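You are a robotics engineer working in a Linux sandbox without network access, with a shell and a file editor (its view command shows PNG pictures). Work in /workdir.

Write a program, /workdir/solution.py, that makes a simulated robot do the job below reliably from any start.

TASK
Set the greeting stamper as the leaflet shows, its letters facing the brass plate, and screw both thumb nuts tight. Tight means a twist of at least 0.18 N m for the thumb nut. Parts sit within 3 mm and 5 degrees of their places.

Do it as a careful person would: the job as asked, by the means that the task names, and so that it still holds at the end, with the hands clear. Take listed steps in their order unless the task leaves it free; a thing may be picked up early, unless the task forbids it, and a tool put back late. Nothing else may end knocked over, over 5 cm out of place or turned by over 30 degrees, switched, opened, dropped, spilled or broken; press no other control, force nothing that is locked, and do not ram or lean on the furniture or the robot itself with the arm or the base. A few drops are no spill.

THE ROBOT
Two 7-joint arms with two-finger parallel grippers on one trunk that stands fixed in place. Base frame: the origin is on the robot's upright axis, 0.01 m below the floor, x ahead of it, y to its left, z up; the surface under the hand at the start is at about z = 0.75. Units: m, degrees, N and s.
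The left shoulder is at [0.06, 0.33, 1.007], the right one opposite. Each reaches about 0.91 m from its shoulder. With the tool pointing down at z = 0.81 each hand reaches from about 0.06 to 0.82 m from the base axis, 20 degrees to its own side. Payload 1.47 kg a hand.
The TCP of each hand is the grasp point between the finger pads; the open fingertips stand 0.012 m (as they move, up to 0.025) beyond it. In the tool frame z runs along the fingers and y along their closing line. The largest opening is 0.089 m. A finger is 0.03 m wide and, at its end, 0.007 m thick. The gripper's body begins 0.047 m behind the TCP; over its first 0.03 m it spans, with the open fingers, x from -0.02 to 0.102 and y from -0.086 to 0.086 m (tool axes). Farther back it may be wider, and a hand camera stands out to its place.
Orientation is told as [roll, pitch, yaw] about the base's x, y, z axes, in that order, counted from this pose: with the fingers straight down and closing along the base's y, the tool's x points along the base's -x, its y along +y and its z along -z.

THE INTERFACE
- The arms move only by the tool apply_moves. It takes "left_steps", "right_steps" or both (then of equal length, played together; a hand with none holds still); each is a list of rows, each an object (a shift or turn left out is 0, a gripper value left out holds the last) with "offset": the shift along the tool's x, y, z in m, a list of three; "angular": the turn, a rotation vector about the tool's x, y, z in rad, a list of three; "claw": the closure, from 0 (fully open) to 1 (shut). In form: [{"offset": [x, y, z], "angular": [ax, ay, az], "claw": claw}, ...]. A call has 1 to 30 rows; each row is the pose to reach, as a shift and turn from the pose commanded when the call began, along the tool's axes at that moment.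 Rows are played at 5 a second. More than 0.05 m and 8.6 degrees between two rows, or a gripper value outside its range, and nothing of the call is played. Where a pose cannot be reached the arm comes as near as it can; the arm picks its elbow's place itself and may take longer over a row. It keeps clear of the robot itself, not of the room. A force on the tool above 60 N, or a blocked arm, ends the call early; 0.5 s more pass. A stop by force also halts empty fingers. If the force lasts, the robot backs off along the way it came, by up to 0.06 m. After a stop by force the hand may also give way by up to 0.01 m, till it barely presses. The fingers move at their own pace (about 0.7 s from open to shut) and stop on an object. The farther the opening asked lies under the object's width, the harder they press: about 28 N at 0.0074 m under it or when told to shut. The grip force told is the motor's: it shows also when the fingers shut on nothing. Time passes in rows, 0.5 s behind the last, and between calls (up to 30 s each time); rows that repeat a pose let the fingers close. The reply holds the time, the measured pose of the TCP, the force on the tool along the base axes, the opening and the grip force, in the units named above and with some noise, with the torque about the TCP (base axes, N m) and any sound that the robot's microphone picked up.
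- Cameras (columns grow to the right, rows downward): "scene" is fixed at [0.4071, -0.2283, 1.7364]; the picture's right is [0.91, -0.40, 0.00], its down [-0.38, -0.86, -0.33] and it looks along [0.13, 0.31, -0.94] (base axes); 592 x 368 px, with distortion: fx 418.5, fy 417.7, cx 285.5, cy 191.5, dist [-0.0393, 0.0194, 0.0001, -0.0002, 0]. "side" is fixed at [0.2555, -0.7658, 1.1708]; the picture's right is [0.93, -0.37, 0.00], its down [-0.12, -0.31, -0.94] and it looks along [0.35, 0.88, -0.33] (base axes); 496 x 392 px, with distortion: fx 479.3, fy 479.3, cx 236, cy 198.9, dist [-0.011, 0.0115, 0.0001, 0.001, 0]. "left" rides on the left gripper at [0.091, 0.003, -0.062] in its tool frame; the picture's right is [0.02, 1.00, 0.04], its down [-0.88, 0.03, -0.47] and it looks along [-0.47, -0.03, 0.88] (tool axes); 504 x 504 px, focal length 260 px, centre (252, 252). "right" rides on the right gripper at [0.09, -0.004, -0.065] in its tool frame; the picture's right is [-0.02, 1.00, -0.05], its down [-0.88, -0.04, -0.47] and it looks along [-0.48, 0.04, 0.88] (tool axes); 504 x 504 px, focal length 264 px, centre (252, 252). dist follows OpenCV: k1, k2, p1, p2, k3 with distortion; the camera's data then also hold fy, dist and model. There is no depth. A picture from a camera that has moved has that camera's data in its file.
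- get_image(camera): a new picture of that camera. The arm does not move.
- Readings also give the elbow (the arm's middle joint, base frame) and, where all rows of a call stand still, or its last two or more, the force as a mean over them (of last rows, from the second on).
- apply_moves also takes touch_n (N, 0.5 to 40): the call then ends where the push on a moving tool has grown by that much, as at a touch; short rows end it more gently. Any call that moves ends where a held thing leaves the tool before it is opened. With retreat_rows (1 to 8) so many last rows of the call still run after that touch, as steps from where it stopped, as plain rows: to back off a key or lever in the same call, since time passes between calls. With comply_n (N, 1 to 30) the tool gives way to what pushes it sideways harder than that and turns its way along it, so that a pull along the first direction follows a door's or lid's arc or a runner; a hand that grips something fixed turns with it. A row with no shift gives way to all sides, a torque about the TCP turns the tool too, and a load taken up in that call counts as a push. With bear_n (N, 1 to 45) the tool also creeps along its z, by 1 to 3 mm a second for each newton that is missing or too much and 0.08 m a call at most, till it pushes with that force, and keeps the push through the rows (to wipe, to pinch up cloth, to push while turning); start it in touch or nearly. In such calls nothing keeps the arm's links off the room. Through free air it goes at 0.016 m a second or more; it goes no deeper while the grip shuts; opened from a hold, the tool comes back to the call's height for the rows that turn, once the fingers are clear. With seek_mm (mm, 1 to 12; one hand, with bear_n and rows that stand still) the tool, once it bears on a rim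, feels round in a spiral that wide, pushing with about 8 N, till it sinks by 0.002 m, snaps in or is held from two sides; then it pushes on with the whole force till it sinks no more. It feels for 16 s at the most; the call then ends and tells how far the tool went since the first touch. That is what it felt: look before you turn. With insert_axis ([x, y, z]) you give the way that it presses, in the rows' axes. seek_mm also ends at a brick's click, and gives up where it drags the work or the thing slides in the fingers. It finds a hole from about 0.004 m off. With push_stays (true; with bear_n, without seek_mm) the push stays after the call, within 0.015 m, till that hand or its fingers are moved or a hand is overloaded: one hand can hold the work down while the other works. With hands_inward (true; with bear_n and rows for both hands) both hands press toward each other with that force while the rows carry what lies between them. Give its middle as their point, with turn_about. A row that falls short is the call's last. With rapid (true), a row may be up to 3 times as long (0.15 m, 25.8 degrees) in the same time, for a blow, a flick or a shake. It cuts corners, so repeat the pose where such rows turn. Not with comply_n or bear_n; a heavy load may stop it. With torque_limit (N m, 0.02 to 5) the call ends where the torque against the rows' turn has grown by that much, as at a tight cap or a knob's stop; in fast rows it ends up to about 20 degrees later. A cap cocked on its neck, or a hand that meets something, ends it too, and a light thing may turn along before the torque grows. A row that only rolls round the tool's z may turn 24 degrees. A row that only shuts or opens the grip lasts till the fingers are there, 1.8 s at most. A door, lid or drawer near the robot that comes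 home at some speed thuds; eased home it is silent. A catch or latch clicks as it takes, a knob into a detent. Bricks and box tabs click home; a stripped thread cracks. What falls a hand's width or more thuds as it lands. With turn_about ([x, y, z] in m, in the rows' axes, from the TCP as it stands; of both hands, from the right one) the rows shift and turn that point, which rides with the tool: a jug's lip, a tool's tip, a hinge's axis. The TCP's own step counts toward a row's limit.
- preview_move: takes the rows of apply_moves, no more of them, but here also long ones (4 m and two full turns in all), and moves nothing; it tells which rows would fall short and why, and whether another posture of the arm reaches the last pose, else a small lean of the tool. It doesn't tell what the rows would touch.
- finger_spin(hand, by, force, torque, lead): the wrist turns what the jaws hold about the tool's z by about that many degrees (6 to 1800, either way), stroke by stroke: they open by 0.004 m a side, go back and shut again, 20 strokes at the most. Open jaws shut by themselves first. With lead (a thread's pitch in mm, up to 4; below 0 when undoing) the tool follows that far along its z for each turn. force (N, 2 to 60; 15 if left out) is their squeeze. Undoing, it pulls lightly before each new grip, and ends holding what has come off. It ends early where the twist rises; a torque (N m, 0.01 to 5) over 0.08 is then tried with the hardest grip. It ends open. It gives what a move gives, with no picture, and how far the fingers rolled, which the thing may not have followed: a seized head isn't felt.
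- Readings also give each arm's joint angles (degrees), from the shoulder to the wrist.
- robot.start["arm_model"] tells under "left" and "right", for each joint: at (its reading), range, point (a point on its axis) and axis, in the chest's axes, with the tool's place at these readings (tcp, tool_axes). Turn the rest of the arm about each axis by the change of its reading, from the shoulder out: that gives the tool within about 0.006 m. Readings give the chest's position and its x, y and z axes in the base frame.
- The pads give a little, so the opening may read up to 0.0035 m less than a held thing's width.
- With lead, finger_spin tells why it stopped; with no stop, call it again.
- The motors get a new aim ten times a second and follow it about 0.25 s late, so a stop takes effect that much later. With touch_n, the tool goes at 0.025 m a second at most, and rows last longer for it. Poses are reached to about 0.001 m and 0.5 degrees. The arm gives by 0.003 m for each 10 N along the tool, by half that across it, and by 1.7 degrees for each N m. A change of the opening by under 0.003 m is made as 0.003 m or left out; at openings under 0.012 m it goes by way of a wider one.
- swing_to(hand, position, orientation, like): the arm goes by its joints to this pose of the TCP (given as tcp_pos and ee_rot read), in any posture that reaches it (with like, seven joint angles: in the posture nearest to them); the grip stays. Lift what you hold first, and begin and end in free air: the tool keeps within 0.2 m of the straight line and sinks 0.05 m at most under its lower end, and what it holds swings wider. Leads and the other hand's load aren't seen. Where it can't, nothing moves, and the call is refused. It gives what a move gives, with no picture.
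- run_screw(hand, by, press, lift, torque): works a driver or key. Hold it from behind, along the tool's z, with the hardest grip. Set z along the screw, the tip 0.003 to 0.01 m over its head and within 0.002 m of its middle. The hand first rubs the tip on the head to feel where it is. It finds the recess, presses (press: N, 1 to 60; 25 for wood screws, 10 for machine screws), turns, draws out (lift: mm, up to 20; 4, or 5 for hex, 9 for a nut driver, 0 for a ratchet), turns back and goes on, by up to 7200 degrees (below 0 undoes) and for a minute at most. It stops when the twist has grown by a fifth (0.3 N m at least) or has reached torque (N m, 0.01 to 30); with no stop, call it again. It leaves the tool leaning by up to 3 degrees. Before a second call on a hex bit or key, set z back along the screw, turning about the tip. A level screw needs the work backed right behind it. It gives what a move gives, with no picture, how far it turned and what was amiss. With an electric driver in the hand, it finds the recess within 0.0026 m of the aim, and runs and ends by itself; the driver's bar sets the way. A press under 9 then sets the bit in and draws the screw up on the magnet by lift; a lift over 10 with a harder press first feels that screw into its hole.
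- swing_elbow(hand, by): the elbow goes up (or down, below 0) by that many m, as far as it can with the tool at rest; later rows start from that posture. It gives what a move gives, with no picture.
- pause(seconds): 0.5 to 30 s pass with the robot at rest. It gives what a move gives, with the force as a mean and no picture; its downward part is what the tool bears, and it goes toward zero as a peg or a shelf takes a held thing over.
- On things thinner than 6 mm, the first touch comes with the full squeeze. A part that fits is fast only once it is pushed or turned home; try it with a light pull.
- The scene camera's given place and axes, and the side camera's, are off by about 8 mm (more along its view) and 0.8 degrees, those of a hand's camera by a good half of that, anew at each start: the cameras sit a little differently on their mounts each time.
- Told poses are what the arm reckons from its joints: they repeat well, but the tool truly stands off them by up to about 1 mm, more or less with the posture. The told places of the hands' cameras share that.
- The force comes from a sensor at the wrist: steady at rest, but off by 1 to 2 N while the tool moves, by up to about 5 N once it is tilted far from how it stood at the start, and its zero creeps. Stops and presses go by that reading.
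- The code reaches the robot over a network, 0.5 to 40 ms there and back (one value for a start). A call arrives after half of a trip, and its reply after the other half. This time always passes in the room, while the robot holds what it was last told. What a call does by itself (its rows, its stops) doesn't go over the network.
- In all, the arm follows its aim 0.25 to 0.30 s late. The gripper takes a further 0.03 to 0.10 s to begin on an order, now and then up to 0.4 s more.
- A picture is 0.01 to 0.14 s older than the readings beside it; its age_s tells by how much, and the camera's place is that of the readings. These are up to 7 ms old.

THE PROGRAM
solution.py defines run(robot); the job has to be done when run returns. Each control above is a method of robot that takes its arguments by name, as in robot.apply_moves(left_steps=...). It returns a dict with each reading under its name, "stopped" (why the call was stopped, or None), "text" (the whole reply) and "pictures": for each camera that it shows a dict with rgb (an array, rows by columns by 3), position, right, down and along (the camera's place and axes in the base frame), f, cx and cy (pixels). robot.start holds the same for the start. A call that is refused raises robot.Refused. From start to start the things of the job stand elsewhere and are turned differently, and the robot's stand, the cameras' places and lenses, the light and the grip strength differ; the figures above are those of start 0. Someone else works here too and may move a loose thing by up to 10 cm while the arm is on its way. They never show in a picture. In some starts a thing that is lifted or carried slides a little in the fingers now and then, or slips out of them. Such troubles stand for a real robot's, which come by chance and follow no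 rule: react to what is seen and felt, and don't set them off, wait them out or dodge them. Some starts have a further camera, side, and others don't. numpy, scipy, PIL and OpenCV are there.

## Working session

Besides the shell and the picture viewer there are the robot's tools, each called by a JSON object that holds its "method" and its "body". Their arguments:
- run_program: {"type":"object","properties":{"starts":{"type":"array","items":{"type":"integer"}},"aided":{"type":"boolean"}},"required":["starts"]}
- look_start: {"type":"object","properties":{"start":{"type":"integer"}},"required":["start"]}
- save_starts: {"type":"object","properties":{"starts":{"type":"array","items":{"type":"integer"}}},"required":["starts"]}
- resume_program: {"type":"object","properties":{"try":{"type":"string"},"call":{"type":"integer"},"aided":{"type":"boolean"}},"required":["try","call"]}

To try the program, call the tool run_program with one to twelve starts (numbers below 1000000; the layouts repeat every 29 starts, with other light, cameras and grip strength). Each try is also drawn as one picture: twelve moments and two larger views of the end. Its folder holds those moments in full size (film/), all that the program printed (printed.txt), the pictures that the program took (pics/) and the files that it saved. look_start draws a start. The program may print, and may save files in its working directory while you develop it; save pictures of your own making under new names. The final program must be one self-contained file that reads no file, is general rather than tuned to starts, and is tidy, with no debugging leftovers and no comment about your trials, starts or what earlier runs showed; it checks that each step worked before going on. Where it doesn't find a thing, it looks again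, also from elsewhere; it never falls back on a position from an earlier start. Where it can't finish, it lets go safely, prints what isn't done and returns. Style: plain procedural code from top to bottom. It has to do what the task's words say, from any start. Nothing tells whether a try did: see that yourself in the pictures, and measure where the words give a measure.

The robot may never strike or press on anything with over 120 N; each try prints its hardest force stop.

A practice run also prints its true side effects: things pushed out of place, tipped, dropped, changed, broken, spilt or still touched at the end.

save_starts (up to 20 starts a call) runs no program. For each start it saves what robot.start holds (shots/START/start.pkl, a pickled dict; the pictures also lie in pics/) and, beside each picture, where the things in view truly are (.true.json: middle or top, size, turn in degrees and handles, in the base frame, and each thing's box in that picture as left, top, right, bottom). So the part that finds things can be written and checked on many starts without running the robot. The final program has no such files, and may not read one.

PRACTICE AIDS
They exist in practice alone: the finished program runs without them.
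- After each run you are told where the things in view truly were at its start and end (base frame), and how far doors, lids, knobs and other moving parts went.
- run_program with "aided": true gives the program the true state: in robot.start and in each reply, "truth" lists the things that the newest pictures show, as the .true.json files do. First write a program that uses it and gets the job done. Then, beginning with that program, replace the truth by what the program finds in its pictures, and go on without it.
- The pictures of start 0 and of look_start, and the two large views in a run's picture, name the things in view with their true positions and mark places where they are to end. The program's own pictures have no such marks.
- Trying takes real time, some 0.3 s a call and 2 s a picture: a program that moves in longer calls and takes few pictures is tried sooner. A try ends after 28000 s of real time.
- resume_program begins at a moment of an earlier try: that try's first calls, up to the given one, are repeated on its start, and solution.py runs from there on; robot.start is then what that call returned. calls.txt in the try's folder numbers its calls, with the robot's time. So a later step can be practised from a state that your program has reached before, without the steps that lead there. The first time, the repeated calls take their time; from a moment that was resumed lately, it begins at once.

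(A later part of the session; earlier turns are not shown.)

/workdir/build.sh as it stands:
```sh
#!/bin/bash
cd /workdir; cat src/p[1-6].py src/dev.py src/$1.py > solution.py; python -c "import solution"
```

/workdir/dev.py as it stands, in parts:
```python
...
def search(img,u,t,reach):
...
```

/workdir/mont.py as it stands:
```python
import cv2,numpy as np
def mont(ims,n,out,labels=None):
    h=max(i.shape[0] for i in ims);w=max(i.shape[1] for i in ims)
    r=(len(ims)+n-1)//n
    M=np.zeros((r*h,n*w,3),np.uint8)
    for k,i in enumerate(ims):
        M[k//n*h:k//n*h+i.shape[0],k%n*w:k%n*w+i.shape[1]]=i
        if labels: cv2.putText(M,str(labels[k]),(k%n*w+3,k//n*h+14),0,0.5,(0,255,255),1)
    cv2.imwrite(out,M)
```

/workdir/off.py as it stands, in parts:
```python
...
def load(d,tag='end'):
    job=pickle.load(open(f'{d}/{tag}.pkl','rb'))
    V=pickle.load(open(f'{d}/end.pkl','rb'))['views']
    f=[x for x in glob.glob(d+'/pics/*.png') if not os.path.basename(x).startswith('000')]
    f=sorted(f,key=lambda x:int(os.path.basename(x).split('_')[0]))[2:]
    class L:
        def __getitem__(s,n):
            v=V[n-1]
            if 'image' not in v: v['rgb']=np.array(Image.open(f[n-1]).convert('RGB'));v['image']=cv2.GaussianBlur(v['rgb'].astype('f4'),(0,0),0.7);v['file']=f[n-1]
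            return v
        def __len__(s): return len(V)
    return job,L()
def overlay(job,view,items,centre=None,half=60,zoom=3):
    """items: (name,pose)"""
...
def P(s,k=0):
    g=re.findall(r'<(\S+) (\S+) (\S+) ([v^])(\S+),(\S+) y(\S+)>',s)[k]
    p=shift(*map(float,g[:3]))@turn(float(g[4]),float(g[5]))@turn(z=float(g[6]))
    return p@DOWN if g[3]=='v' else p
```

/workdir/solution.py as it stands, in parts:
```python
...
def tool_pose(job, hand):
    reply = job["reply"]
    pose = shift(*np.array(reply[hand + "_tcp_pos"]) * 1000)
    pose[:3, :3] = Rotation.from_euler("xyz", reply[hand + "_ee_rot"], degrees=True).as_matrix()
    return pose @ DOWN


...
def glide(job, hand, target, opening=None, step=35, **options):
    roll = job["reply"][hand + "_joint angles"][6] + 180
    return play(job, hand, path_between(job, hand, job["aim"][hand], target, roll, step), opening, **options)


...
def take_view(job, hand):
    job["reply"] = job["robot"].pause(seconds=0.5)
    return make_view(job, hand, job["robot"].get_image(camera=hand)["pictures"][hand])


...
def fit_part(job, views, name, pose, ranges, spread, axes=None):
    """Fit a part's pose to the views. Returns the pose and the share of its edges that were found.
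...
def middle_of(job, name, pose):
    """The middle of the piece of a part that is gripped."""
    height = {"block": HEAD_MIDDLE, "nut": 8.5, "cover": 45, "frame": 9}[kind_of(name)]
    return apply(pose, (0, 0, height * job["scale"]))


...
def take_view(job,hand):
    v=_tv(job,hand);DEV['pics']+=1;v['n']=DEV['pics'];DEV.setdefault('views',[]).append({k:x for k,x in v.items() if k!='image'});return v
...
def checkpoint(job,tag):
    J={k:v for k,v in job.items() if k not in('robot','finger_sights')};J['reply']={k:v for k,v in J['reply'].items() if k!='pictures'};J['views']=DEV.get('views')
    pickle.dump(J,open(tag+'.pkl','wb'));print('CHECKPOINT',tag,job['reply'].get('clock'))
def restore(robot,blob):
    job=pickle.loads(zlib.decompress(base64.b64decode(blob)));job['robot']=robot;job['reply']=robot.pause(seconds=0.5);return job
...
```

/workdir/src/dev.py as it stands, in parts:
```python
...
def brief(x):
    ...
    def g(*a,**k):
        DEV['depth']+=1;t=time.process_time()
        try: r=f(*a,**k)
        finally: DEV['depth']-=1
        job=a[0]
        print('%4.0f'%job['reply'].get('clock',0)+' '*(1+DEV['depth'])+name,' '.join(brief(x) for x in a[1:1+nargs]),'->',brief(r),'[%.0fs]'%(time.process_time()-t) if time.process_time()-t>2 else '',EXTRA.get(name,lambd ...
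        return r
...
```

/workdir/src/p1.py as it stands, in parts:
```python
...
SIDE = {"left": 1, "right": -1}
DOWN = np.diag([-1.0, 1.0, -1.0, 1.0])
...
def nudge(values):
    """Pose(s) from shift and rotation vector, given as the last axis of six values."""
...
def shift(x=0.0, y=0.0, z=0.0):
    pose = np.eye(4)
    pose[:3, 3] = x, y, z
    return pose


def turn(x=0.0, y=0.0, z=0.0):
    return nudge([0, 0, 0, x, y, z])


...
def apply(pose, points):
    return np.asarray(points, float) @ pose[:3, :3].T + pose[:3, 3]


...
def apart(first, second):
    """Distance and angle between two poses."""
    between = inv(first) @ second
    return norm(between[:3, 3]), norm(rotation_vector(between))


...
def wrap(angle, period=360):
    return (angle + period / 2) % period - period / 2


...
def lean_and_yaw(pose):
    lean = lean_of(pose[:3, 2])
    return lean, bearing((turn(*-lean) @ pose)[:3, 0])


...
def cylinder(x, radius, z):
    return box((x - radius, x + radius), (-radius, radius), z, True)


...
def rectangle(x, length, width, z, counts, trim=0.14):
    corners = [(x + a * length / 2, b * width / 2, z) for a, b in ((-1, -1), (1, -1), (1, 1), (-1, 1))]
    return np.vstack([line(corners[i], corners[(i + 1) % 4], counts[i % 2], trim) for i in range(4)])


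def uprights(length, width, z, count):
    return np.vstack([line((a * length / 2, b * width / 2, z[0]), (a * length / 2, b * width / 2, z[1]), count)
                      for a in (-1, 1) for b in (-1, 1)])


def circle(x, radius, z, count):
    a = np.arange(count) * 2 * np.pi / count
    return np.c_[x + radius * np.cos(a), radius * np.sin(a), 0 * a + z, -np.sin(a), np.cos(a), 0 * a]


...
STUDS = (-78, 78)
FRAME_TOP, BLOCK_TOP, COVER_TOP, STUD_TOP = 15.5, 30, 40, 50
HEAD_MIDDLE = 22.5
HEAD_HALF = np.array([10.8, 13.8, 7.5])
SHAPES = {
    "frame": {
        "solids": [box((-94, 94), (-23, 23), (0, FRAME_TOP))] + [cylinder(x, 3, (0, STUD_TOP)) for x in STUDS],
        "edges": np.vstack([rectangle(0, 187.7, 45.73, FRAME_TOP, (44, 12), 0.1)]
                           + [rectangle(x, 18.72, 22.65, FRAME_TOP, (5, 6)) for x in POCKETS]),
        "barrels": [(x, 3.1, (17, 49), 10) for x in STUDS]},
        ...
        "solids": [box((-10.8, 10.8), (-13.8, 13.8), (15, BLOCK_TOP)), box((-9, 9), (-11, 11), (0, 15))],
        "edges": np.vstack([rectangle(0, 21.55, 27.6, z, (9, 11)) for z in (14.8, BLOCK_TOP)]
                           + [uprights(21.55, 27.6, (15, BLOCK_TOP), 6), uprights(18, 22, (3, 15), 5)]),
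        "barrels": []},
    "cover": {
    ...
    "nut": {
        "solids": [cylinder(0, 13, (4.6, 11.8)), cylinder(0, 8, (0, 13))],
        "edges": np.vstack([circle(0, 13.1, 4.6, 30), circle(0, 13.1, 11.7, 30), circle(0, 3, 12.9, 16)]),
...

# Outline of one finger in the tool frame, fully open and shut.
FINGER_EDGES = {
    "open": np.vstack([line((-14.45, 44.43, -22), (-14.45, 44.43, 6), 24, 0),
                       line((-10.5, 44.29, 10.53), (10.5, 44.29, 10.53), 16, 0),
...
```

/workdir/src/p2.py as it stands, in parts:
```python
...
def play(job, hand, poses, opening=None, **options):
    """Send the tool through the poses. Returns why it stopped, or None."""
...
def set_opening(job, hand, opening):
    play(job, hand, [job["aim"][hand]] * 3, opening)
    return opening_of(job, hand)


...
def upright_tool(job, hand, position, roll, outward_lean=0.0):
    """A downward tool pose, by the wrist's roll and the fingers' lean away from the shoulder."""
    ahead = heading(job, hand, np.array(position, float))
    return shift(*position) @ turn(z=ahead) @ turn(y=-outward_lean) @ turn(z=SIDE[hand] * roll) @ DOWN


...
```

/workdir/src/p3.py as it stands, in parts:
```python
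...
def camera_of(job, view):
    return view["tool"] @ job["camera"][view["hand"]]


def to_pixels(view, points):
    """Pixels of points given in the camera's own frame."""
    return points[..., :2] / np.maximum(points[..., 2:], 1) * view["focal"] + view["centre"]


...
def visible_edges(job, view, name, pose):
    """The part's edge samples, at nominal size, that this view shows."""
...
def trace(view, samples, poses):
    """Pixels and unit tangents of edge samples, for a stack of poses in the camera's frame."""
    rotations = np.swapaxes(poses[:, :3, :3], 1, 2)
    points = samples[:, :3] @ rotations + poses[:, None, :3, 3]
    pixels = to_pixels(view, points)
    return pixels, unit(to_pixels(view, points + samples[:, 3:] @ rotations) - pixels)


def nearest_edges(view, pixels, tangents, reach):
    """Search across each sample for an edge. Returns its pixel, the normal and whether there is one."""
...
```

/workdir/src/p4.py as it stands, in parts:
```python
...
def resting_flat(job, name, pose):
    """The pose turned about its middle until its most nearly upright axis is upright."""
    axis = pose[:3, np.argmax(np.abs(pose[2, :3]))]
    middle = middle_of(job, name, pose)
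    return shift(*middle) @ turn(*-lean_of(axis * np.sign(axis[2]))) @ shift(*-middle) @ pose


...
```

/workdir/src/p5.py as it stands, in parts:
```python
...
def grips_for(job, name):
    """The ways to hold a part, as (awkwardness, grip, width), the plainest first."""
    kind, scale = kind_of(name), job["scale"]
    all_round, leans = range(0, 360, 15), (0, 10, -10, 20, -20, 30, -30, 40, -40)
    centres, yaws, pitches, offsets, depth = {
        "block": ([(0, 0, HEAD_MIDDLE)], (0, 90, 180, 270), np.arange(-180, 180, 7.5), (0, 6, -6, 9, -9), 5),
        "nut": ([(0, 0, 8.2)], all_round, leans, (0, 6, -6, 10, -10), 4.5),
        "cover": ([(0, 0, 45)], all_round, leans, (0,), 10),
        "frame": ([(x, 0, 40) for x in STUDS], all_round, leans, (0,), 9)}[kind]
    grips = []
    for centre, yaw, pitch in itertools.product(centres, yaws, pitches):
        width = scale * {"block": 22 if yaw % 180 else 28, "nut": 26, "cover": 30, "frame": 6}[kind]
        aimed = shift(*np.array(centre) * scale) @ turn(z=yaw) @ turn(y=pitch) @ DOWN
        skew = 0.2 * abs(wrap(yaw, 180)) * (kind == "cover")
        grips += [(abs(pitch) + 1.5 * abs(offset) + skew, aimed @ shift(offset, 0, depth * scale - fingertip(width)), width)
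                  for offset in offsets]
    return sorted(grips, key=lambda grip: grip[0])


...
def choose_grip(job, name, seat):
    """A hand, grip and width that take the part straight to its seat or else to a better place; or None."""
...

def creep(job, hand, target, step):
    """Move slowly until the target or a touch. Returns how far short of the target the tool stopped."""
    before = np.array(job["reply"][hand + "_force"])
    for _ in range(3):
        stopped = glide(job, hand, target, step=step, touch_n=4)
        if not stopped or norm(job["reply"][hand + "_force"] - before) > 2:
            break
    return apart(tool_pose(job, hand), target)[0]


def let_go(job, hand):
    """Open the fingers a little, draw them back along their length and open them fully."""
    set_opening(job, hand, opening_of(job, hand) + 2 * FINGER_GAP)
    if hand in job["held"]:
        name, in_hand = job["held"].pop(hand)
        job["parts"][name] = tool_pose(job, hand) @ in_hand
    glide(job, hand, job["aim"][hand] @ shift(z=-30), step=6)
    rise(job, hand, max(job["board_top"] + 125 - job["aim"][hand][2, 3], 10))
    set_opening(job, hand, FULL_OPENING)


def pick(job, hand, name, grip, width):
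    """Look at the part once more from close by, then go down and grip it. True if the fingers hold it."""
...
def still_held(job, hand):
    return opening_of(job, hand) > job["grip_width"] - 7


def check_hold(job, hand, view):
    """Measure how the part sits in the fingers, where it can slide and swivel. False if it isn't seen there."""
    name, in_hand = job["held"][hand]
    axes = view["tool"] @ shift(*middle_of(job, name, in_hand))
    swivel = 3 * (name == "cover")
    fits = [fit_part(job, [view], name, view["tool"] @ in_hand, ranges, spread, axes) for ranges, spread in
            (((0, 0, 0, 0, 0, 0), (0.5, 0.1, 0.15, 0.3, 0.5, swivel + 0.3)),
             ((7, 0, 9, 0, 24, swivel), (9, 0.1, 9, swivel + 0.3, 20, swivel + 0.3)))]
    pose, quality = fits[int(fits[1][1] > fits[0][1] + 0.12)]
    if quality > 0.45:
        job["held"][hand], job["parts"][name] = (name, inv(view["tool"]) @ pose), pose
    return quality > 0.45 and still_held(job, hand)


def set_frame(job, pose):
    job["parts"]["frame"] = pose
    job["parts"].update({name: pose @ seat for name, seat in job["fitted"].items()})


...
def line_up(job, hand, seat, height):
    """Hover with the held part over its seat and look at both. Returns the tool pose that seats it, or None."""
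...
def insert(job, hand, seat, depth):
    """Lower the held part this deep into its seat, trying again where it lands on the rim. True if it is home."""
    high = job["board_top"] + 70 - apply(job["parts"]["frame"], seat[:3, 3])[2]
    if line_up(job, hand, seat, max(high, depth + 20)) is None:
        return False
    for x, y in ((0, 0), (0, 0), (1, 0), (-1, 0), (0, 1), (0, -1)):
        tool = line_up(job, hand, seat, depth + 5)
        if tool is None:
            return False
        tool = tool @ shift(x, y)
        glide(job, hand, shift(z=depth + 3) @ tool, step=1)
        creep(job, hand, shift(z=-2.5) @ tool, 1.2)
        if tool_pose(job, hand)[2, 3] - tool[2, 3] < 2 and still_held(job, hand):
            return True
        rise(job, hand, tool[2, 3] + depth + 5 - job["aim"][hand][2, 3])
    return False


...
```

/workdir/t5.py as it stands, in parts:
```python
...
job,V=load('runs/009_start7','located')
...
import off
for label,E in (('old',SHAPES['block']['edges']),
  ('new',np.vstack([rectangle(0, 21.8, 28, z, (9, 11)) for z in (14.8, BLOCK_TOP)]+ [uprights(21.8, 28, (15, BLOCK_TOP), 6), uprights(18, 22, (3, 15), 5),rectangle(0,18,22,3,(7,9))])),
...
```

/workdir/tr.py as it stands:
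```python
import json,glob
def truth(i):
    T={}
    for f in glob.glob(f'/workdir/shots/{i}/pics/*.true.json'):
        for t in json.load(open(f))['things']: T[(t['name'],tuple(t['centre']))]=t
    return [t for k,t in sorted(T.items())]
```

```bash
cd /workdir && cat > t6.py <<'EOF'
exec(open('t5.py').read().split("groups=")[0])
obs=[]  # (name,views,pose,held)
for l in L:
    m=re.search(r'fit_part \((view\d+ view[^)]*)\) (\w+ block) -> .* (\S+)\)',l)
    if m and float(m.group(3))>.7:
        p=resting_flat(job,m.group(2),P(l));p[2,3]=752.9 if p[2,3]>750 else 746.9
        obs.append((m.group(2),[V[int(x[4:])] for x in m.group(1).split()],p,False))
for name,ih,n in cases: obs.append((name,[V[n]],V[n]['tool']@ih,True))
def model(g): return np.vstack([rectangle(0,g[0],g[1],g[2],(9,11)),rectangle(0,g[3],g[4],g[5],(9,11)),uprights(g[6],g[7],(15,30),6),uprights(g[8],g[9],(3,15),5),rectangle(0,g[8],g[9],g[10],(7,9))])
g0=np.array([21.3,27.7,30.4,21.7,27.8,15,21.7,27.8,18,22,3]);x=np.r_[g0,np.zeros(3*len(obs))]
S=np.diag([job['scale']]*3+[1])
def pose(x,i): d=x[11+3*i:14+3*i];return obs[i][2]@nudge([d[0],d[1],0,0,0,d[2]])
for it in range(4):
    E=model(x);SHAPES['block']['edges']=E;D=[]
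    for i,(name,views,p,held) in enumerate(obs):
        job['held']={'a':(name,0)} if held else {}
        for v in views:
            e=visible_edges(job,v,name,pose(x,i));idx=[np.argmin(norm(E-r,axis=1)) for r in e];C=inv(camera_of(job,v))
            px,t=trace(v,e,(C@pose(x,i)@S)[None]);q,nr,f=nearest_edges(v,px[0],t[0],2)
            D.append((i,v,C,np.array(idx)[f],q[f],nr[f]))
    def res(x):
        E=model(x);return np.concatenate([((to_pixels(v,apply(C@pose(x,i)@S,E[idx,:3]))-q)*nr).sum(1) for i,v,C,idx,q,nr in D]+[(x[:11]-g0)*.5])
    x=least_squares(res,x,loss='cauchy',f_scale=.4).x;print(x[:11],np.median(np.abs(res(x))))
print(x[11:].reshape(-1,3)[-7:].T)
EOF
python t6.py
```

```text
[21.52 27.54 30.33 21.95 28.04 15.34 21.49 27.7  18.22 22.12  3.34] 0.2596860853958335
[21.58 27.55 30.31 21.96 28.12 15.4  21.5  27.68 18.21 22.12  3.35] 0.26455319681127665
[21.61 27.57 30.3  21.98 28.15 15.42 21.5  27.68 18.22 22.12  3.36] 0.265077779583749
[21.62 27.57 30.3  21.98 28.16 15.43 21.5  27.69 18.22 22.13  3.36] 0.2670891134162563
[[ 0.02 -0.04 -0.29 -0.15 -0.19  0.25 -0.07]
 [ 0.11  0.17  0.14 -0.04 -0.04 -0.18 -0.11]
 [-0.08  0.22  0.24 -0.06 -0.31 -0.25 -0.19]]
```

```bash
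cd /workdir && python - <<'EOF'
s=open('src/p1.py').read()
old=s[s.index('''        "edges": np.vstack([rectangle(0, 21.55'''):s.index('''        "barrels": []},''')]
s=s.replace(old,'''        "edges": np.vstack([rectangle(0, 21.5, 27.6, 30.35, (9, 11)), rectangle(0, 21.9, 28, 15.3, (9, 11)),
                            rectangle(0, 18.2, 22.1, 3.3, (6, 8)),
                            uprights(21.6, 27.7, (15, BLOCK_TOP), 6), uprights(18.2, 22.1, (3, 15), 5)]),
''')
open('src/p1.py','w').write(s)
s=open('t5.py').read()
a=s.index("for label,E in");b=s.index("  SHAPES['block']['edges']=E")
s=s[:a]+"for label,E in (('new',SHAPES['block']['edges']),):\n"+s[b:]
open('t5.py','w').write(s)
EOF
python t5.py | tail -7
```

```text
red  [0.18 0.03 0.31] pitch 1.3 q0.90 | [0.21 0.03 0.28] pitch 1.3 q0.91 |
pur  [0.32 0.04 0.33] pitch 1.8 q0.94 | [0.37 0.04 0.28] pitch 1.8 q0.91 |
pur  [0.35 0.04 0.57] pitch 1.9 q0.86 | [0.44 0.04 0.48] pitch 1.9 q0.85 |
blu  [ 0.37 -0.01  0.48] pitch 2.3 q0.87 | [ 1.34 -0.01  0.99] pitch 9.4 q0.68 |
ora  [ 0.65 -0.01  0.05] pitch 2.0 q0.78 | [ 0.69 -0.01  0.03] pitch 2.0 q0.77 |
gre  [0.61 0.04 0.35] pitch 1.8 q0.77 | [0.75 0.04 0.25] pitch 1.9 q0.76 |
gre  [-0.5  -0.03  0.11] pitch -1.2 q0.84 | [ 0.9  -0.01 -0.1 ] pitch 2.4 q0.75 |
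```

```bash
cd /workdir && python - <<'EOF'
s=open('src/p5.py').read()
s=s.replace("(0, 6, -6, 9, -9), 5)","(0, 7, -7, 10, -10), 5)")
s=s.replace("skew = 0.2 * abs(wrap(yaw, 180))","skew = 0.2 * abs(wrap(yaw - 90, 180))")
old=s[s.index("def creep("):s.index("def let_go(")]
s=s.replace(old,'''def creep(job, hand, target, step, force=4):
    """Move slowly until the target or a touch. Returns how far short of the target the tool stopped."""
    glide(job, hand, target, step=step, touch_n=force)
    return apart(tool_pose(job, hand), target)[0]


''')
old=s[s.index("def check_hold("):s.index("def set_frame(")]
s=s.replace(old,'''def check_hold(job, hand, view):
    """Measure how the part sits in the fingers, where it can slide and swivel. False if it isn't seen there."""
    name, in_hand = job["held"][hand]
    expected, axes = view["tool"] @ in_hand, view["tool"] @ shift(*middle_of(job, name, in_hand))
    swivel = 3 * (name == "cover")
    pose, quality = fit_part(job, [view], name, expected, (0,) * 6, (0.5, 0.1, 0.1, 0.2, 0.2, swivel + 0.3), axes)
    slid, slid_quality = fit_part(job, [view], name, expected, (7, 0, 9, 0, 24, swivel),
                                  (9, 0.1, 9, swivel + 0.3, 20, swivel + 0.3), axes)
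    distance, angle = apart(expected, slid)
    if (distance > 1.5 or angle > 4.5) and slid_quality > quality:
        pose, quality = slid, slid_quality
    if quality > 0.45:
        job["held"][hand], job["parts"][name] = (name, inv(view["tool"]) @ pose), pose
    return quality > 0.45 and still_held(job, hand)


''')
s=s.replace("creep(job, hand, shift(z=-2.5) @ tool, 1.2)","creep(job, hand, shift(z=-1.5) @ tool, 1.2, force=10)")
open('src/p5.py','w').write(s)
s=open('src/p1.py').read()
s=s.replace("FRAME_TOP, BLOCK_TOP, COVER_TOP, STUD_TOP = 15.5, 30, 40, 50\n","FRAME_TOP, BLOCK_TOP, STUD_TOP = 15.5, 30, 50\nSEAT_HEIGHT = {\"block\": 1.3, \"cover\": 31.8, \"nut\": 41.8}\n")
open('src/p1.py','w').write(s)
EOF
grep -n -E "87[0-3]\." runs/009_start7/calls.txt | head; cat > mkres.py <<'EOF'
import sys,zlib,base64,os,pickle
J=pickle.load(open(sys.argv[1],'rb'));J.pop('views',None)
blob=base64.b64encode(zlib.compress(pickle.dumps(J))).decode()
os.system('./build.sh '+sys.argv[2]);open('solution.py','a').write('\nBLOB=%r\n'%blob)
EOF
cat > src/x3.py <<'EOF'
def run(robot):
    job=restore(robot,BLOB);s=job['scale']
    try:
        job['aim']={h:tool_pose(job,h) for h in SIDE}
        job['fitted']['cover']=shift(z=31.8*s);set_frame(job,shift(672.2,-117,752.9)@turn(z=86.2))
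        name='first nut';seat=shift(-78*s,0,50*s)
        hand,grip,width=choose_grip(job,name,seat)
        assert pick(job,hand,name,grip,width)
        line_up(job,hand,seat,22)
        tool=line_up(job,hand,seat,5)
        glide(job, hand, shift(z=3) @ tool, step=1)
        creep(job,hand,shift(z=-8)@tool,0.6,5)
        print(job['reply']['text'])
        print(robot.pause(seconds=0.5)['text'])
        take_view(job,hand)
    finally: checkpoint(job,'end')
EOF
python mkres.py runs/009_start7/blocks.pkl x3
```

```text
522:522 871.3 s apply_moves
523:523 872.3 s pause
524:524 872.3 s get_image
```

{"method": "resume_program", "body": {"try": "009_start7", "call": 524, "aided": true}}

```text
start 7: the program ran to its end; ended at 904 s after 20 calls; force stops 0; side effects: gs nut0 is still touched; picture: runs/010_start7/film.png
truly, at the start (base frame, m): stamper frame middle [0.673, -0.124, 0.779], turned 87.0 degrees; red type block middle [0.512, -0.239, 0.769], turned -118.0 degrees; purple type block middle [0.582, 0.062, 0.769], turned 144.0 degrees; blue type block middle [0.495, -0.163, 0.764], turned 81.0 degrees; orange type block middle [0.498, -0.317, 0.769], turned 125.0 degrees; green type block middle [0.676, 0.062, 0.769], turned -153.0 degrees; stamper cover middle [0.768, -0.14, 0.783], turned -92.0 degrees; thumb nut middle [0.669, -0.277, 0.76], turned 121.0 degrees; thumb nut middle [0.705, -0.472, 0.76], turned -112.0 degrees; stamper parts board middle [0.67, -0.198, 0.75], turned -100.0 degrees
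truly, at the end (base frame, m): stamper frame middle [0.675, -0.118, 0.779], turned 86.0 degrees; red type block middle [0.671, -0.168, 0.771], turned 86.0 degrees; purple type block middle [0.673, -0.143, 0.771], turned 86.0 degrees; blue type block middle [0.675, -0.118, 0.771], turned 86.0 degrees; orange type block middle [0.677, -0.093, 0.771], turned 86.0 degrees; green type block middle [0.678, -0.067, 0.771], turned 86.0 degrees; stamper cover middle [0.675, -0.118, 0.816], turned 85.0 degrees; thumb nut middle [0.668, -0.199, 0.81], turned -122.0 degrees; thumb nut middle [0.705, -0.472, 0.76], turned -112.0 degrees; stamper parts board middle [0.67, -0.198, 0.75], turned -100.0 degrees; stamper leaflet middle [0.933, -0.247, 0.88], turned -100.0 degrees; painted t-shirt middle [0.73, 0.371, 0.779], its own corners (two of the hem, then the upper outer ends) [[0.809, 0.361, 0.749], [0.736, 0.366, 0.749], [0.7, 0.476, 0.749], [0.77, 0.285, 0.749]], the middle of its top edge [0.652, 0.408, 0.753], 20% lying open
8 pick right first nut -> True  (first nut <-0.1 0.0 28.2 v-0.0,0.0 y90.0>) w26.7
 894  fit_part (view2) first nut -> (<666.6 -199.1 826.8 ^-0.1,-0.1 y116.2> 0.84)  
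 894  fit_part (view2) first nut -> (<665.6 -199.6 826.1 ^-0.5,0.7 y116.2> 0.88)  
 894 check_hold  -> True  <-1.5 -0.0 28.9 v-0.0,-0.9 y90.0> w26.7
 894 fit_part (view2) frame -> (<671.8 -117.5 752.9 ^-0.0,0.0 y86.4> 0.61)  
 897  fit_part (view3) first nut -> (<667.0 -199.5 809.9 ^-0.2,0.1 y116.2> 0.83)  
 897  fit_part (view3) first nut -> (<667.2 -199.4 810.1 ^-0.1,-0.0 y116.2> 0.81)  
 897 check_hold  -> True  <-1.4 -0.1 28.9 v-0.0,-0.9 y90.0> w26.7
 897 fit_part (view3) frame -> (<672.0 -117.5 752.9 ^-0.0,0.0 y86.4> 0.57)  
 902 creep right <667.8 -198.3 825.9 v0.4,-0.8 y-153.6> -> 4.91  <668.1 -198.8 830.8 v0.5,-1.0 y-153.4>[-0.4, 0.0, -0.2]
clock: 902.4
left_tcp_pos: [0.4208, 0.4002, 1.0073]
left_ee_rot: [0.0, 0.1, 80.7]
left_force: [-0.7, -0.6, 0.3]
left_moment: [0.08, -0.12, 0.02]
left_width: 0.0887
left_finger_force: 0.1
left_joint angles: [-1.7, -21.3, -8.1, 131.2, -3.0, 70.0, -107.6]
left_elbow: [0.0019, 0.3359, 1.2989]
right_tcp_pos: [0.6681, -0.1988, 0.8308]
right_ee_rot: [0.0, 1.1, -153.4]
right_force: [-0.4, 0.0, -0.2]
right_moment: [-0.04, -0.07, -0.02]
right_width: 0.0267
right_finger_force: 27.8
right_joint angles: [7.8, 36.8, 5.4, 88.6, -3.7, 53.6, -12.3]
right_elbow: [0.2751, -0.2961, 1.2097]
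right joints allow a turn about the tool's z of: [210.0, -180.0]
chest position: [0.0, 0.0, 1.007]
chest axes: [[1.0, 0.0, 0.0], [0.0, 1.0, 0.0], [0.0, 0.0, 1.0]]
stopped in row 17 (right hand): the force on the tool changed by as much as was asked; the commanded pose now lies on the row's line, as far along as the tool got
clock: 903.4
left_tcp_pos: [0.4208, 0.4002, 1.0073]
left_ee_rot: [0.0, 0.1, 80.7]
left_force: [-0.7, -0.5, 0.3]
left_mean force: [-0.69, -0.52, 0.24]
left_moment: [0.07, -0.11, 0.01]
left_width: 0.0887
left_finger_force: 0.0
left_joint angles: [-1.7, -21.3, -8.1, 131.2, -3.0, 70.0, -107.6]
left_elbow: [0.0019, 0.3359, 1.2989]
right_tcp_pos: [0.6681, -0.1988, 0.8308]
right_ee_rot: [0.0, 1.1, -153.4]
right_force: [-0.4, 0.1, -0.4]
right_mean force: [-0.36, -0.01, -0.26]
right_moment: [-0.03, -0.07, -0.03]
right_width: 0.0267
right_finger_force: 27.3
right_joint angles: [7.8, 36.8, 5.4, 88.6, -3.7, 53.6, -12.3]
right_elbow: [0.2751, -0.2961, 1.2097]
chest position: [0.0, 0.0, 1.007]
chest axes: [[1.0, 0.0, 0.0], [0.0, 1.0, 0.0], [0.0, 0.0, 1.0]]
CHECKPOINT end 904.4
```

```bash
cd /workdir; ls runs/010_start7/pics | grep png; tail -5 runs/010_start7/calls.txt; sed -i "s/    f=sorted(f,key=lambda x:int(os.path.basename(x).split('_')\[0\]))\[2:\]/    f=sorted(f,key=lambda x:int(os.path.basename(x).split('_')[0]))[-len(V):]/" off.py; python - <<'EOF'
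from off import *
job,V=load('runs/010_start7')
ih=shift(-0.1,0,28.2)@turn(z=90)@DOWN
ims=[overlay(job,V[n],[('first nut',V[n]['tool']@ih),('frame',job['parts']['frame']),('cover',job['parts']['cover'])],half=h,zoom=z) for n,h,z in ((2,45,5),(4,150,1.5))]
mont(ims,2,'v/a.png')
EOF
```

```text
575_right.png
579_right.png
587_right.png
591_right.png
596_right.png
540 898.4 s apply_moves
541 902.4 s apply_moves
542 903.4 s pause
543 904.4 s pause
544 904.5 s get_image
```

View /workdir/v/a.png

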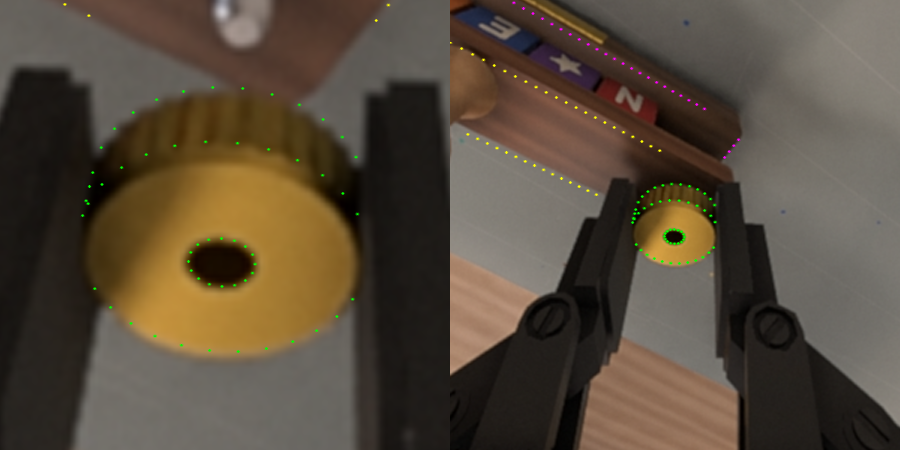

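```bash
cd /workdir && cat > t7.py <<'EOF'
from off import *
job,V=load('runs/009_start7','located');j2,W=load('runs/010_start7')
ih=shift(-0.1,0,28.2)@turn(z=90)@DOWN
obs=[([V[20],V[21]],shift(705.2,-471.5,752.9),0),([V[24],V[25],W[1]],shift(669,-276.8,752.9),0),([W[2]],W[2]['tool']@ih,1),([W[3]],W[3]['tool']@ih,1)]
job['parts']={}
def model(g): return np.vstack([circle(0,g[0],g[1],30),circle(0,g[2],g[3],36),circle(0,g[4],g[5],16)])
g0=np.array([13.1,4.6,12.4,13,3,13]);x=np.r_[g0,np.zeros(2*len(obs))]
S=np.diag([job['scale']]*3+[1]);SHAPES['nut']['barrels']=[]
SHAPES['nut']['solids']=[cylinder(0,13,(4.6,12)),cylinder(0,8,(0,12.7))]
def pose(x,i): return obs[i][1]@shift(*x[6+2*i:8+2*i])
for it in range(4):
    E=model(x);SHAPES['nut']['edges']=E;D=[]
    for i,(views,p,held) in enumerate(obs):
        job['held']={'a':('nut',0)} if held else {}
        for v in views:
            e=visible_edges(job,v,'nut',pose(x,i));idx=[np.argmin(norm(E-r,axis=1)) for r in e];C=inv(camera_of(job,v))
            px,t=trace(v,e,(C@pose(x,i)@S)[None]);q,nr,f=nearest_edges(v,px[0],t[0],2)
            D.append((i,v,C,np.array(idx)[f],q[f],nr[f]))
    def res(x):
        E=model(x);return np.concatenate([((to_pixels(v,apply(C@pose(x,i)@S,E[idx,:3]))-q)*nr).sum(1) for i,v,C,idx,q,nr in D]+[(x[:6]-g0)*.5,x[-4:]*4])
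    x=least_squares(res,x,loss='cauchy',f_scale=.4).x;print(x[:6],np.median(np.abs(res(x))),len(res(x)))
print(x[6:])
EOF
python t7.py
```

```text
[12.68  4.38 12.15 12.88  2.89 12.84] 0.17670126395720825 453
[12.78  4.6  12.1  12.95  2.9  12.88] 0.16264895906227883 435
[12.67  4.4  12.1  12.96  2.9  12.88] 0.16110405220978713 446
[12.77  4.58 12.09 12.96  2.9  12.88] 0.15529224048796464 434
[ 0.03  0.17 -0.09  0.21  0.07  0.21  0.07  0.16]
```

```bash
cd /workdir && python - <<'EOF'
s=open('src/p1.py').read()
old=s[s.index('''        "solids": [cylinder(0, 13, (4.6, 11.8))'''):s.index('''}\n\n# Outline of one finger''')]
s=s.replace(old,'''        "solids": [cylinder(0, 12.9, (4.6, 12)), cylinder(0, 8, (0, 12.9))],
        "edges": np.vstack([circle(0, 12.75, 4.55, 30), circle(0, 12.1, 12.95, 36), circle(0, 2.9, 12.9, 16)]),
        "barrels": [(0, 12.85, (5, 12), 4)]},
''')
open('src/p1.py','w').write(s)
EOF
cat >> src/dev.py <<'EOF'
def tell(job,hand,pic=True):
    r=job['reply']
    print('  ',r['clock'],brief(tool_pose(job,hand)),'F',r[hand+'_force'],'M',r[hand+'_moment'],'w',r[hand+'_width'],r[hand+'_finger_force'],'j7',r[hand+'_joint angles'][6],'|',' / '.join(l for l in r['text'].split('\n') if not l.startswith(('left_','right_','chest','clock','truth')) and 'allow a turn' not in l)[:400])
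    if pic:
        T=job['robot'].get_image(camera=hand).get('truth',[])
        print('     ',[(t['name'][-5:],t['centre'],t['yaw'],t.get('tilt')) for t in T if t['name'] in('stamper frame','thumb nut')])
EOF
cat > src/x3.py <<'EOF'
def run(robot):
    job=restore(robot,BLOB);s=job['scale'];hand='right'
    try:
        tell(job,hand)
        a=job['aim'][hand];c=apply(a,(0,0,26))
        glide(job,hand,shift(*c)@turn(z=lean_and_yaw(a@DOWN)[1])@DOWN@shift(z=-26))
        tell(job,hand)
        for k in range(5):
            job['reply']=robot.finger_spin(hand=hand,by=360,force=15,torque=0.25,lead=1.25)
            tell(job,hand)
    finally: checkpoint(job,'end')
EOF
python mkres.py runs/010_start7/end.pkl x3
```

```text
(no output)
```

{"method": "resume_program", "body": {"try": "010_start7", "call": 544, "aided": true}}

```text
start 7: the program ran to its end; ended at 1035 s after 14 calls; force stops 0; side effects: the hand isn't clear of gs cover; picture: runs/011_start7/film.png
truly, at the start (base frame, m): stamper frame middle [0.673, -0.124, 0.779], turned 87.0 degrees; red type block middle [0.512, -0.239, 0.769], turned -118.0 degrees; purple type block middle [0.582, 0.062, 0.769], turned 144.0 degrees; blue type block middle [0.495, -0.163, 0.764], turned 81.0 degrees; orange type block middle [0.498, -0.317, 0.769], turned 125.0 degrees; green type block middle [0.676, 0.062, 0.769], turned -153.0 degrees; stamper cover middle [0.768, -0.14, 0.783], turned -92.0 degrees; thumb nut middle [0.669, -0.277, 0.76], turned 121.0 degrees; thumb nut middle [0.705, -0.472, 0.76], turned -112.0 degrees; stamper parts board middle [0.67, -0.198, 0.75], turned -100.0 degrees
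truly, at the end (base frame, m): stamper frame middle [0.691, -0.121, 0.779], turned 72.0 degrees; red type block middle [0.675, -0.169, 0.771], turned 72.0 degrees; purple type block middle [0.683, -0.145, 0.771], turned 72.0 degrees; blue type block middle [0.691, -0.121, 0.771], turned 72.0 degrees; orange type block middle [0.699, -0.097, 0.771], turned 72.0 degrees; green type block middle [0.706, -0.073, 0.771], turned 72.0 degrees; stamper cover middle [0.691, -0.12, 0.816], turned 72.0 degrees; thumb nut middle [0.666, -0.199, 0.805], turned -120.0 degrees; thumb nut middle [0.705, -0.472, 0.76], turned -112.0 degrees; stamper parts board middle [0.67, -0.198, 0.75], turned -100.0 degrees; stamper leaflet middle [0.933, -0.247, 0.88], turned -100.0 degrees; painted t-shirt middle [0.73, 0.371, 0.779], its own corners (two of the hem, then the upper outer ends) [[0.809, 0.361, 0.749], [0.736, 0.366, 0.749], [0.7, 0.476, 0.749], [0.77, 0.285, 0.749]], the middle of its top edge [0.652, 0.408, 0.753], 20% lying open
   905.5 <668.0 -198.8 830.9 v0.5,-1.1 y-153.4> F [-0.5, 0.0, -0.4] M [-0.01, -0.06, -0.02] w 0.0267 28.1 j7 -12.3 | 
      [('frame', [0.675, -0.118, 0.779], 86.0, 0), ('b nut', [0.668, -0.199, 0.81], -122.0, 0), ('b nut', [0.705, -0.472, 0.76], -112.0, 0)]
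   906.3 <668.8 -198.8 831.0 v-0.0,0.0 y-153.4> F [0.0, 0.3, -0.5] M [0.1, -0.12, -0.03] w 0.0267 28.0 j7 -12.1 | 
      [('frame', [0.675, -0.118, 0.78], 86.0, 0), ('b nut', [0.669, -0.199, 0.81], -122.0, 0), ('b nut', [0.705, -0.472, 0.76], -112.0, 0)]
   925.4 <668.6 -199.6 829.6 v0.2,0.2 y26.3> F [-0.4, 0.1, -0.5] M [0.01, -0.08, -0.01] w 0.0409 0.1 j7 153.5 | fingers rolled: 360.0 / strokes: 3
      [('frame', [0.681, -0.12, 0.779], 81.0, 0), ('b nut', [0.669, -0.201, 0.809], -122.0, 0), ('b nut', [0.705, -0.472, 0.76], -112.0, 0)]
   952.6 <666.8 -198.9 829.3 v0.1,0.2 y26.3> F [-0.4, 0.0, -0.5] M [0.01, -0.07, -0.01] w 0.0409 0.1 j7 153.9 | fingers rolled: 360.0 / strokes: 3
      [('frame', [0.683, -0.119, 0.779], 78.0, 0), ('b nut', [0.667, -0.199, 0.808], -121.0, 0), ('b nut', [0.705, -0.472, 0.76], -112.0, 0)]
   980.4 <666.8 -198.8 828.5 v0.3,-0.2 y26.5> F [-0.4, 0.2, -0.6] M [-0.01, -0.06, 0.0] w 0.0409 0.1 j7 153.7 | fingers rolled: 360.0 / strokes: 3
      [('frame', [0.684, -0.119, 0.779], 78.0, 0), ('b nut', [0.667, -0.199, 0.807], -120.0, 0), ('b nut', [0.705, -0.472, 0.76], -112.0, 0)]
   1007.9 <666.1 -198.3 828.0 v-0.0,-0.4 y26.4> F [-0.4, 0.0, -0.5] M [0.01, -0.08, -0.02] w 0.0409 0.1 j7 154.2 | fingers rolled: 360.0 / strokes: 3
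      [('frame', [0.684, -0.119, 0.779], 78.0, 0), ('b nut', [0.666, -0.198, 0.806], -120.0, 0), ('b nut', [0.705, -0.472, 0.76], -112.0, 0)]
   1035.5 <665.8 -197.8 826.9 v-0.3,-0.4 y26.3> F [-0.3, 0.1, -0.7] M [0.0, -0.06, 0.0] w 0.0409 0.0 j7 154.4 | fingers rolled: 360.0 / strokes: 3
      [('frame', [0.691, -0.121, 0.779], 72.0, 0), ('b nut', [0.666, -0.199, 0.805], -120.0, 0), ('b nut', [0.705, -0.472, 0.76], -112.0, 0)]
CHECKPOINT end 1035.5
```

```bash
cd /workdir; tail -2 runs/011_start7/calls.txt; cat > src/x3.py <<'EOF'
def run(robot):
    job=restore(robot,BLOB);s=job['scale'];hand='right'
    try:
        job['aim'][hand]=tool_pose(job,hand)
        z=826.0
        for k in range(3):
            set_opening(job,hand,38)
            glide(job,hand,upright_tool(job,hand,(665.9,-198.0,z),45))
            set_opening(job,hand,15)
            tell(job,hand)
            stop=None
            for i in range(4):
                a=job['aim'][hand]
                stop=play(job,hand,[a]*3+[a@turn(z=d) for d in range(10,70,10)],bear_n=(6,20,20)[k],torque_limit=0.15,push_stays=True)
                tell(job,hand,i==3 or stop)
                if stop: break
            z-=0.7
            if stop: break
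    finally: checkpoint(job,'end')
EOF
python mkres.py runs/011_start7/end.pkl x3
```

```text
557 1035.5 s finger_spin
558 1035.5 s get_image
```

{"method": "resume_program", "body": {"try": "011_start7", "call": 558, "aided": true}}

```text
start 7: the program ran to its end; ended at 1090 s after 27 calls; force stops 0; side effects: gs n is still touched; gs nut0 is still touched; gs nut0 was turned back after it was tightened; picture: runs/012_start7/film.png
truly, at the start (base frame, m): stamper frame middle [0.673, -0.124, 0.779], turned 87.0 degrees; red type block middle [0.512, -0.239, 0.769], turned -118.0 degrees; purple type block middle [0.582, 0.062, 0.769], turned 144.0 degrees; blue type block middle [0.495, -0.163, 0.764], turned 81.0 degrees; orange type block middle [0.498, -0.317, 0.769], turned 125.0 degrees; green type block middle [0.676, 0.062, 0.769], turned -153.0 degrees; stamper cover middle [0.768, -0.14, 0.783], turned -92.0 degrees; thumb nut middle [0.669, -0.277, 0.76], turned 121.0 degrees; thumb nut middle [0.705, -0.472, 0.76], turned -112.0 degrees; stamper parts board middle [0.67, -0.198, 0.75], turned -100.0 degrees
truly, at the end (base frame, m): stamper frame middle [0.708, -0.127, 0.779], turned 60.0 degrees; red type block middle [0.683, -0.17, 0.771], turned 60.0 degrees; purple type block middle [0.695, -0.149, 0.771], turned 60.0 degrees; blue type block middle [0.708, -0.127, 0.771], turned 60.0 degrees; orange type block middle [0.72, -0.105, 0.771], turned 60.0 degrees; green type block middle [0.732, -0.083, 0.771], turned 60.0 degrees; stamper cover middle [0.584, -0.184, 0.792], turned 170.0 degrees; thumb nut middle [0.667, -0.198, 0.803], turned 172.0 degrees; thumb nut middle [0.706, -0.472, 0.76], turned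 -112.0 degrees; stamper parts board middle [0.67, -0.198, 0.75], turned -100.0 degrees; stamper leaflet middle [0.933, -0.247, 0.88], turned -100.0 degrees; painted t-shirt middle [0.73, 0.371, 0.779], its own corners (two of the hem, then the upper outer ends) [[0.809, 0.361, 0.749], [0.736, 0.366, 0.749], [0.7, 0.476, 0.749], [0.77, 0.285, 0.749]], the middle of its top edge [0.652, 0.408, 0.753], 20% lying open; carousel parts board middle [0.512, -0.17, 0.395], turned 80.0 degrees

   1050.9 <666.3 -197.2 825.1 v-0.0,-0.1 y-92.7> F [-3.4, -1.5, 5.6] M [0.03, 0.06, 0.01] w 0.0273 27.6 j7 -66.8 | 
   1053.3 <666.7 -197.3 824.9 v-0.0,-0.1 y-152.4> F [-1.1, 0.1, 5.8] M [-0.09, -0.13, 0.01] w 0.0273 27.9 j7 -12.1 | 
   1055.7 <666.8 -197.4 824.7 v-0.2,-0.1 y147.5> F [-1.5, -0.8, 6.3] M [-0.02, 0.1, 0.01] w 0.0273 28.1 j7 43.0 | 
   1058.0 <666.8 -197.6 824.6 v-0.2,0.0 y87.5> F [-1.8, -0.4, 6.2] M [-0.06, 0.13, 0.0] w 0.0273 28.1 j7 97.9 | 
      [('frame', [0.692, -0.12, 0.779], 73.0, 0), ('b nut', [0.667, -0.198, 0.804], 0.0, 0), ('b nut', [0.706, -0.472, 0.76], -112.0, 0)]
   1068.4 <665.9 -197.9 824.7 v0.1,-0.1 y-33.0> F [0.2, 0.6, -0.1] M [0.01, -0.09, 0.0] w 0.0267 27.7 j7 -121.7 | 
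      [('frame', [0.691, -0.12, 0.779], 72.0, 0), ('b nut', [0.667, -0.198, 0.804], 1.0, 0), ('b nut', [0.706, -0.472, 0.76], -112.0, 0)]
   1070.8 <667.0 -197.4 824.1 v-0.1,-0.3 y-92.6> F [-8.5, -2.3, 19.8] M [-0.05, 0.24, 0.01] w 0.0267 27.6 j7 -67.0 | 
   1073.2 <668.4 -197.5 823.5 v0.2,-0.4 y-152.8> F [-8.0, -1.9, 20.3] M [-0.05, 0.11, 0.01] w 0.0267 27.7 j7 -12.4 | 
   1075.6 <668.9 -197.8 823.0 v0.2,-0.8 y147.2> F [-5.8, -1.8, 19.3] M [-0.06, 0.12, 0.02] w 0.0267 27.5 j7 42.5 | 
   1078.0 <669.0 -198.2 822.4 v0.4,-0.5 y87.2> F [-5.7, -1.1, 19.6] M [-0.05, 0.07, 0.02] w 0.0267 28.0 j7 97.0 | 
      [('frame', [0.693, -0.12, 0.779], 73.0, 0), ('b nut', [0.669, -0.198, 0.803], 122.0, 0), ('b nut', [0.706, -0.472, 0.76], -112.0, 0)]
   STOP right fell short <665.9 -198.0 824.6 v-0.0,0.0 y-32.7> <662.9 -196.9 811.1 v-0.1,1.0 y-54.5> [-6.5, 41.7, 24.7, 87.3, -19.4, 56.3, -101.7]
   1088.2 <662.4 -196.5 811.6 v-0.1,0.9 y-54.5> F [0.4, 0.8, 0.3] M [-0.01, -0.08, 0.0] w 0.0264 28.3 j7 -101.7 | 
      [('frame', [0.689, -0.121, 0.779], 72.0, 0), ('b nut', [0.664, -0.199, 0.803], -178.0, 0), ('b nut', [0.706, -0.472, 0.76], -112.0, 0)]
   STOP right stopped in row 6 (right hand): the torque grew by the amount asked; the commanded pose is now the measured one <662.9 -196.9 811.1 v-0.5,0.7 y-114.5> <665.8 -195.8 811.4 v0.2,0.3 y-64.0> [-5.2, 41.4, 22.9, 87.3, -18.0, 55.2, -93.1]
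   1089.8 <665.8 -195.8 811.4 v0.2,0.3 y-64.0> F [-0.9, -1.8, 0.5] M [0.02, -0.13, -0.04] w 0.0264 27.2 j7 -93.1 | stopped in row 6 (right hand): the torque grew by the amount asked; the commanded pose is now the measured one
      [('frame', [0.708, -0.127, 0.779], 60.0, 0), ('b nut', [0.667, -0.198, 0.803], 172.0, 0), ('b nut', [0.706, -0.472, 0.76], -112.0, 0)]
CHECKPOINT end 1089.8
```

```bash
cd /workdir && cat > src/x3.py <<'EOF'
def run(robot):
    job=restore(robot,BLOB);s=job['scale'];hand='right'
    try:
        job['aim'][hand]=tool_pose(job,hand)
        z=826.0
        for k in range(3):
            set_opening(job,hand,38)
            tell(job,hand,False)
            glide(job,hand,upright_tool(job,hand,(666.3,-197.8,z),45))
            set_opening(job,hand,15)
            tell(job,hand)
            stop=None
            for i in range(1 if k<2 else 8):
                a=job['aim'][hand]
                stop=play(job,hand,[a]*3+[a@turn(z=d) for d in (range(10,241,10) if k<2 else range(3,31,3))],bear_n=(6,6,20)[k],torque_limit=0.15)
                tell(job,hand)
                if stop: break
            z-=0.67
            if stop: break
    finally: checkpoint(job,'end')
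EOF
python mkres.py runs/011_start7/end.pkl x3
```

```text
(no output)
```

{"method": "resume_program", "body": {"try": "011_start7", "call": 558, "aided": true}}

```text
start 7: the program ran to its end; ended at 1085 s after 22 calls; force stops 0; side effects: gs cover is still touched; gs nut0 is still touched; picture: runs/013_start7/film.png
truly, at the start (base frame, m): stamper frame middle [0.673, -0.124, 0.779], turned 87.0 degrees; red type block middle [0.512, -0.239, 0.769], turned -118.0 degrees; purple type block middle [0.582, 0.062, 0.769], turned 144.0 degrees; blue type block middle [0.495, -0.163, 0.764], turned 81.0 degrees; orange type block middle [0.498, -0.317, 0.769], turned 125.0 degrees; green type block middle [0.676, 0.062, 0.769], turned -153.0 degrees; stamper cover middle [0.768, -0.14, 0.783], turned -92.0 degrees; thumb nut middle [0.669, -0.277, 0.76], turned 121.0 degrees; thumb nut middle [0.705, -0.472, 0.76], turned -112.0 degrees; stamper parts board middle [0.67, -0.198, 0.75], turned -100.0 degrees
truly, at the end (base frame, m): stamper frame middle [0.692, -0.12, 0.779], turned 72.0 degrees; red type block middle [0.676, -0.167, 0.771], turned 72.0 degrees; purple type block middle [0.684, -0.143, 0.771], turned 72.0 degrees; blue type block middle [0.692, -0.119, 0.771], turned 72.0 degrees; orange type block middle [0.7, -0.095, 0.771], turned 72.0 degrees; green type block middle [0.707, -0.071, 0.771], turned 72.0 degrees; stamper cover middle [0.691, -0.121, 0.82], turned 72.0 degrees; thumb nut middle [0.666, -0.197, 0.803], turned 111.0 degrees; thumb nut middle [0.706, -0.472, 0.76], turned -112.0 degrees; stamper parts board middle [0.67, -0.198, 0.75], turned -100.0 degrees; stamper leaflet middle [0.933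, -0.247, 0.88], turned -100.0 degrees; painted t-shirt middle [0.73, 0.371, 0.779], its own corners (two of the hem, then the upper outer ends) [[0.809, 0.361, 0.749], [0.736, 0.366, 0.749], [0.7, 0.476, 0.749], [0.77, 0.285, 0.749]], the middle of its top edge [0.652, 0.408, 0.753], 20% lying open
   1037.7 <665.8 -198.0 826.9 v-0.3,-0.4 y26.3> F [-0.3, 0.1, -0.7] M [0.0, -0.06, 0.0] w 0.038 0.1 j7 154.4 | 
   1048.5 <666.5 -197.7 826.1 v0.1,-0.2 y-32.8> F [0.8, -0.5, 0.0] M [-0.02, -0.08, -0.02] w 0.0273 27.9 j7 -121.7 | 
      [('frame', [0.691, -0.12, 0.779], 72.0, 0), ('b nut', [0.666, -0.198, 0.805], -120.0, 0), ('b nut', [0.705, -0.472, 0.76], -112.0, 0)]
   1054.5 <666.7 -196.2 825.0 v0.0,0.1 y87.6> F [-1.7, 0.3, 5.2] M [-0.02, 0.07, 0.01] w 0.0273 27.6 j7 97.9 | 
      [('frame', [0.692, -0.12, 0.779], 72.0, 0), ('b nut', [0.667, -0.197, 0.804], 1.0, 0), ('b nut', [0.706, -0.472, 0.76], -112.0, 0)]
   1056.3 <666.7 -196.2 825.1 v0.0,0.1 y87.5> F [-0.4, -0.1, -0.6] M [0.03, -0.07, -0.01] w 0.038 0.1 j7 98.0 | 
   1065.3 <666.0 -198.5 825.2 v0.3,0.1 y-32.8> F [-0.7, 0.4, -0.6] M [0.02, -0.06, 0.02] w 0.0267 28.2 j7 -122.0 | 
      [('frame', [0.691, -0.121, 0.779], 72.0, 0), ('b nut', [0.666, -0.199, 0.804], 0.0, 0), ('b nut', [0.706, -0.472, 0.76], -112.0, 0)]
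   1071.3 <667.3 -197.8 824.3 v0.0,0.1 y87.5> F [-1.5, 0.7, 5.0] M [-0.04, 0.13, 0.01] w 0.0267 28.2 j7 97.7 | 
      [('frame', [0.692, -0.121, 0.779], 72.0, 0), ('b nut', [0.668, -0.199, 0.803], 120.0, 0), ('b nut', [0.706, -0.472, 0.76], -112.0, 0)]
   1073.2 <667.4 -197.8 824.4 v0.0,0.1 y87.5> F [-0.5, 0.3, -0.6] M [-0.01, -0.08, 0.0] w 0.038 0.0 j7 97.7 | 
   1082.5 <665.6 -197.2 822.0 v0.1,0.0 y-32.6> F [-0.1, 0.9, 0.3] M [0.02, -0.08, -0.01] w 0.0267 27.7 j7 -121.9 | 
      [('frame', [0.691, -0.12, 0.779], 72.0, 0), ('b nut', [0.666, -0.197, 0.803], 118.0, 0), ('b nut', [0.706, -0.472, 0.76], -112.0, 0)]
   STOP right stopped in row 6 (right hand): the torque grew by the amount asked; the commanded pose is now the measured one <665.2 -197.1 821.6 v0.0,0.0 y-62.7> <666.0 -197.3 821.8 v0.3,-0.3 y-39.0> [-9.2, 41.3, 28.0, 87.6, -21.6, 56.2, -116.1]
   1084.5 <666.0 -197.3 821.8 v0.3,-0.3 y-39.0> F [-1.3, 0.2, 1.8] M [0.1, -0.08, -0.06] w 0.0267 27.7 j7 -116.1 | stopped in row 6 (right hand): the torque grew by the amount asked; the commanded pose is now the measured one
      [('frame', [0.692, -0.12, 0.779], 72.0, 0), ('b nut', [0.666, -0.197, 0.803], 111.0, 0), ('b nut', [0.706, -0.472, 0.76], -112.0, 0)]
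CHECKPOINT end 1084.5
```

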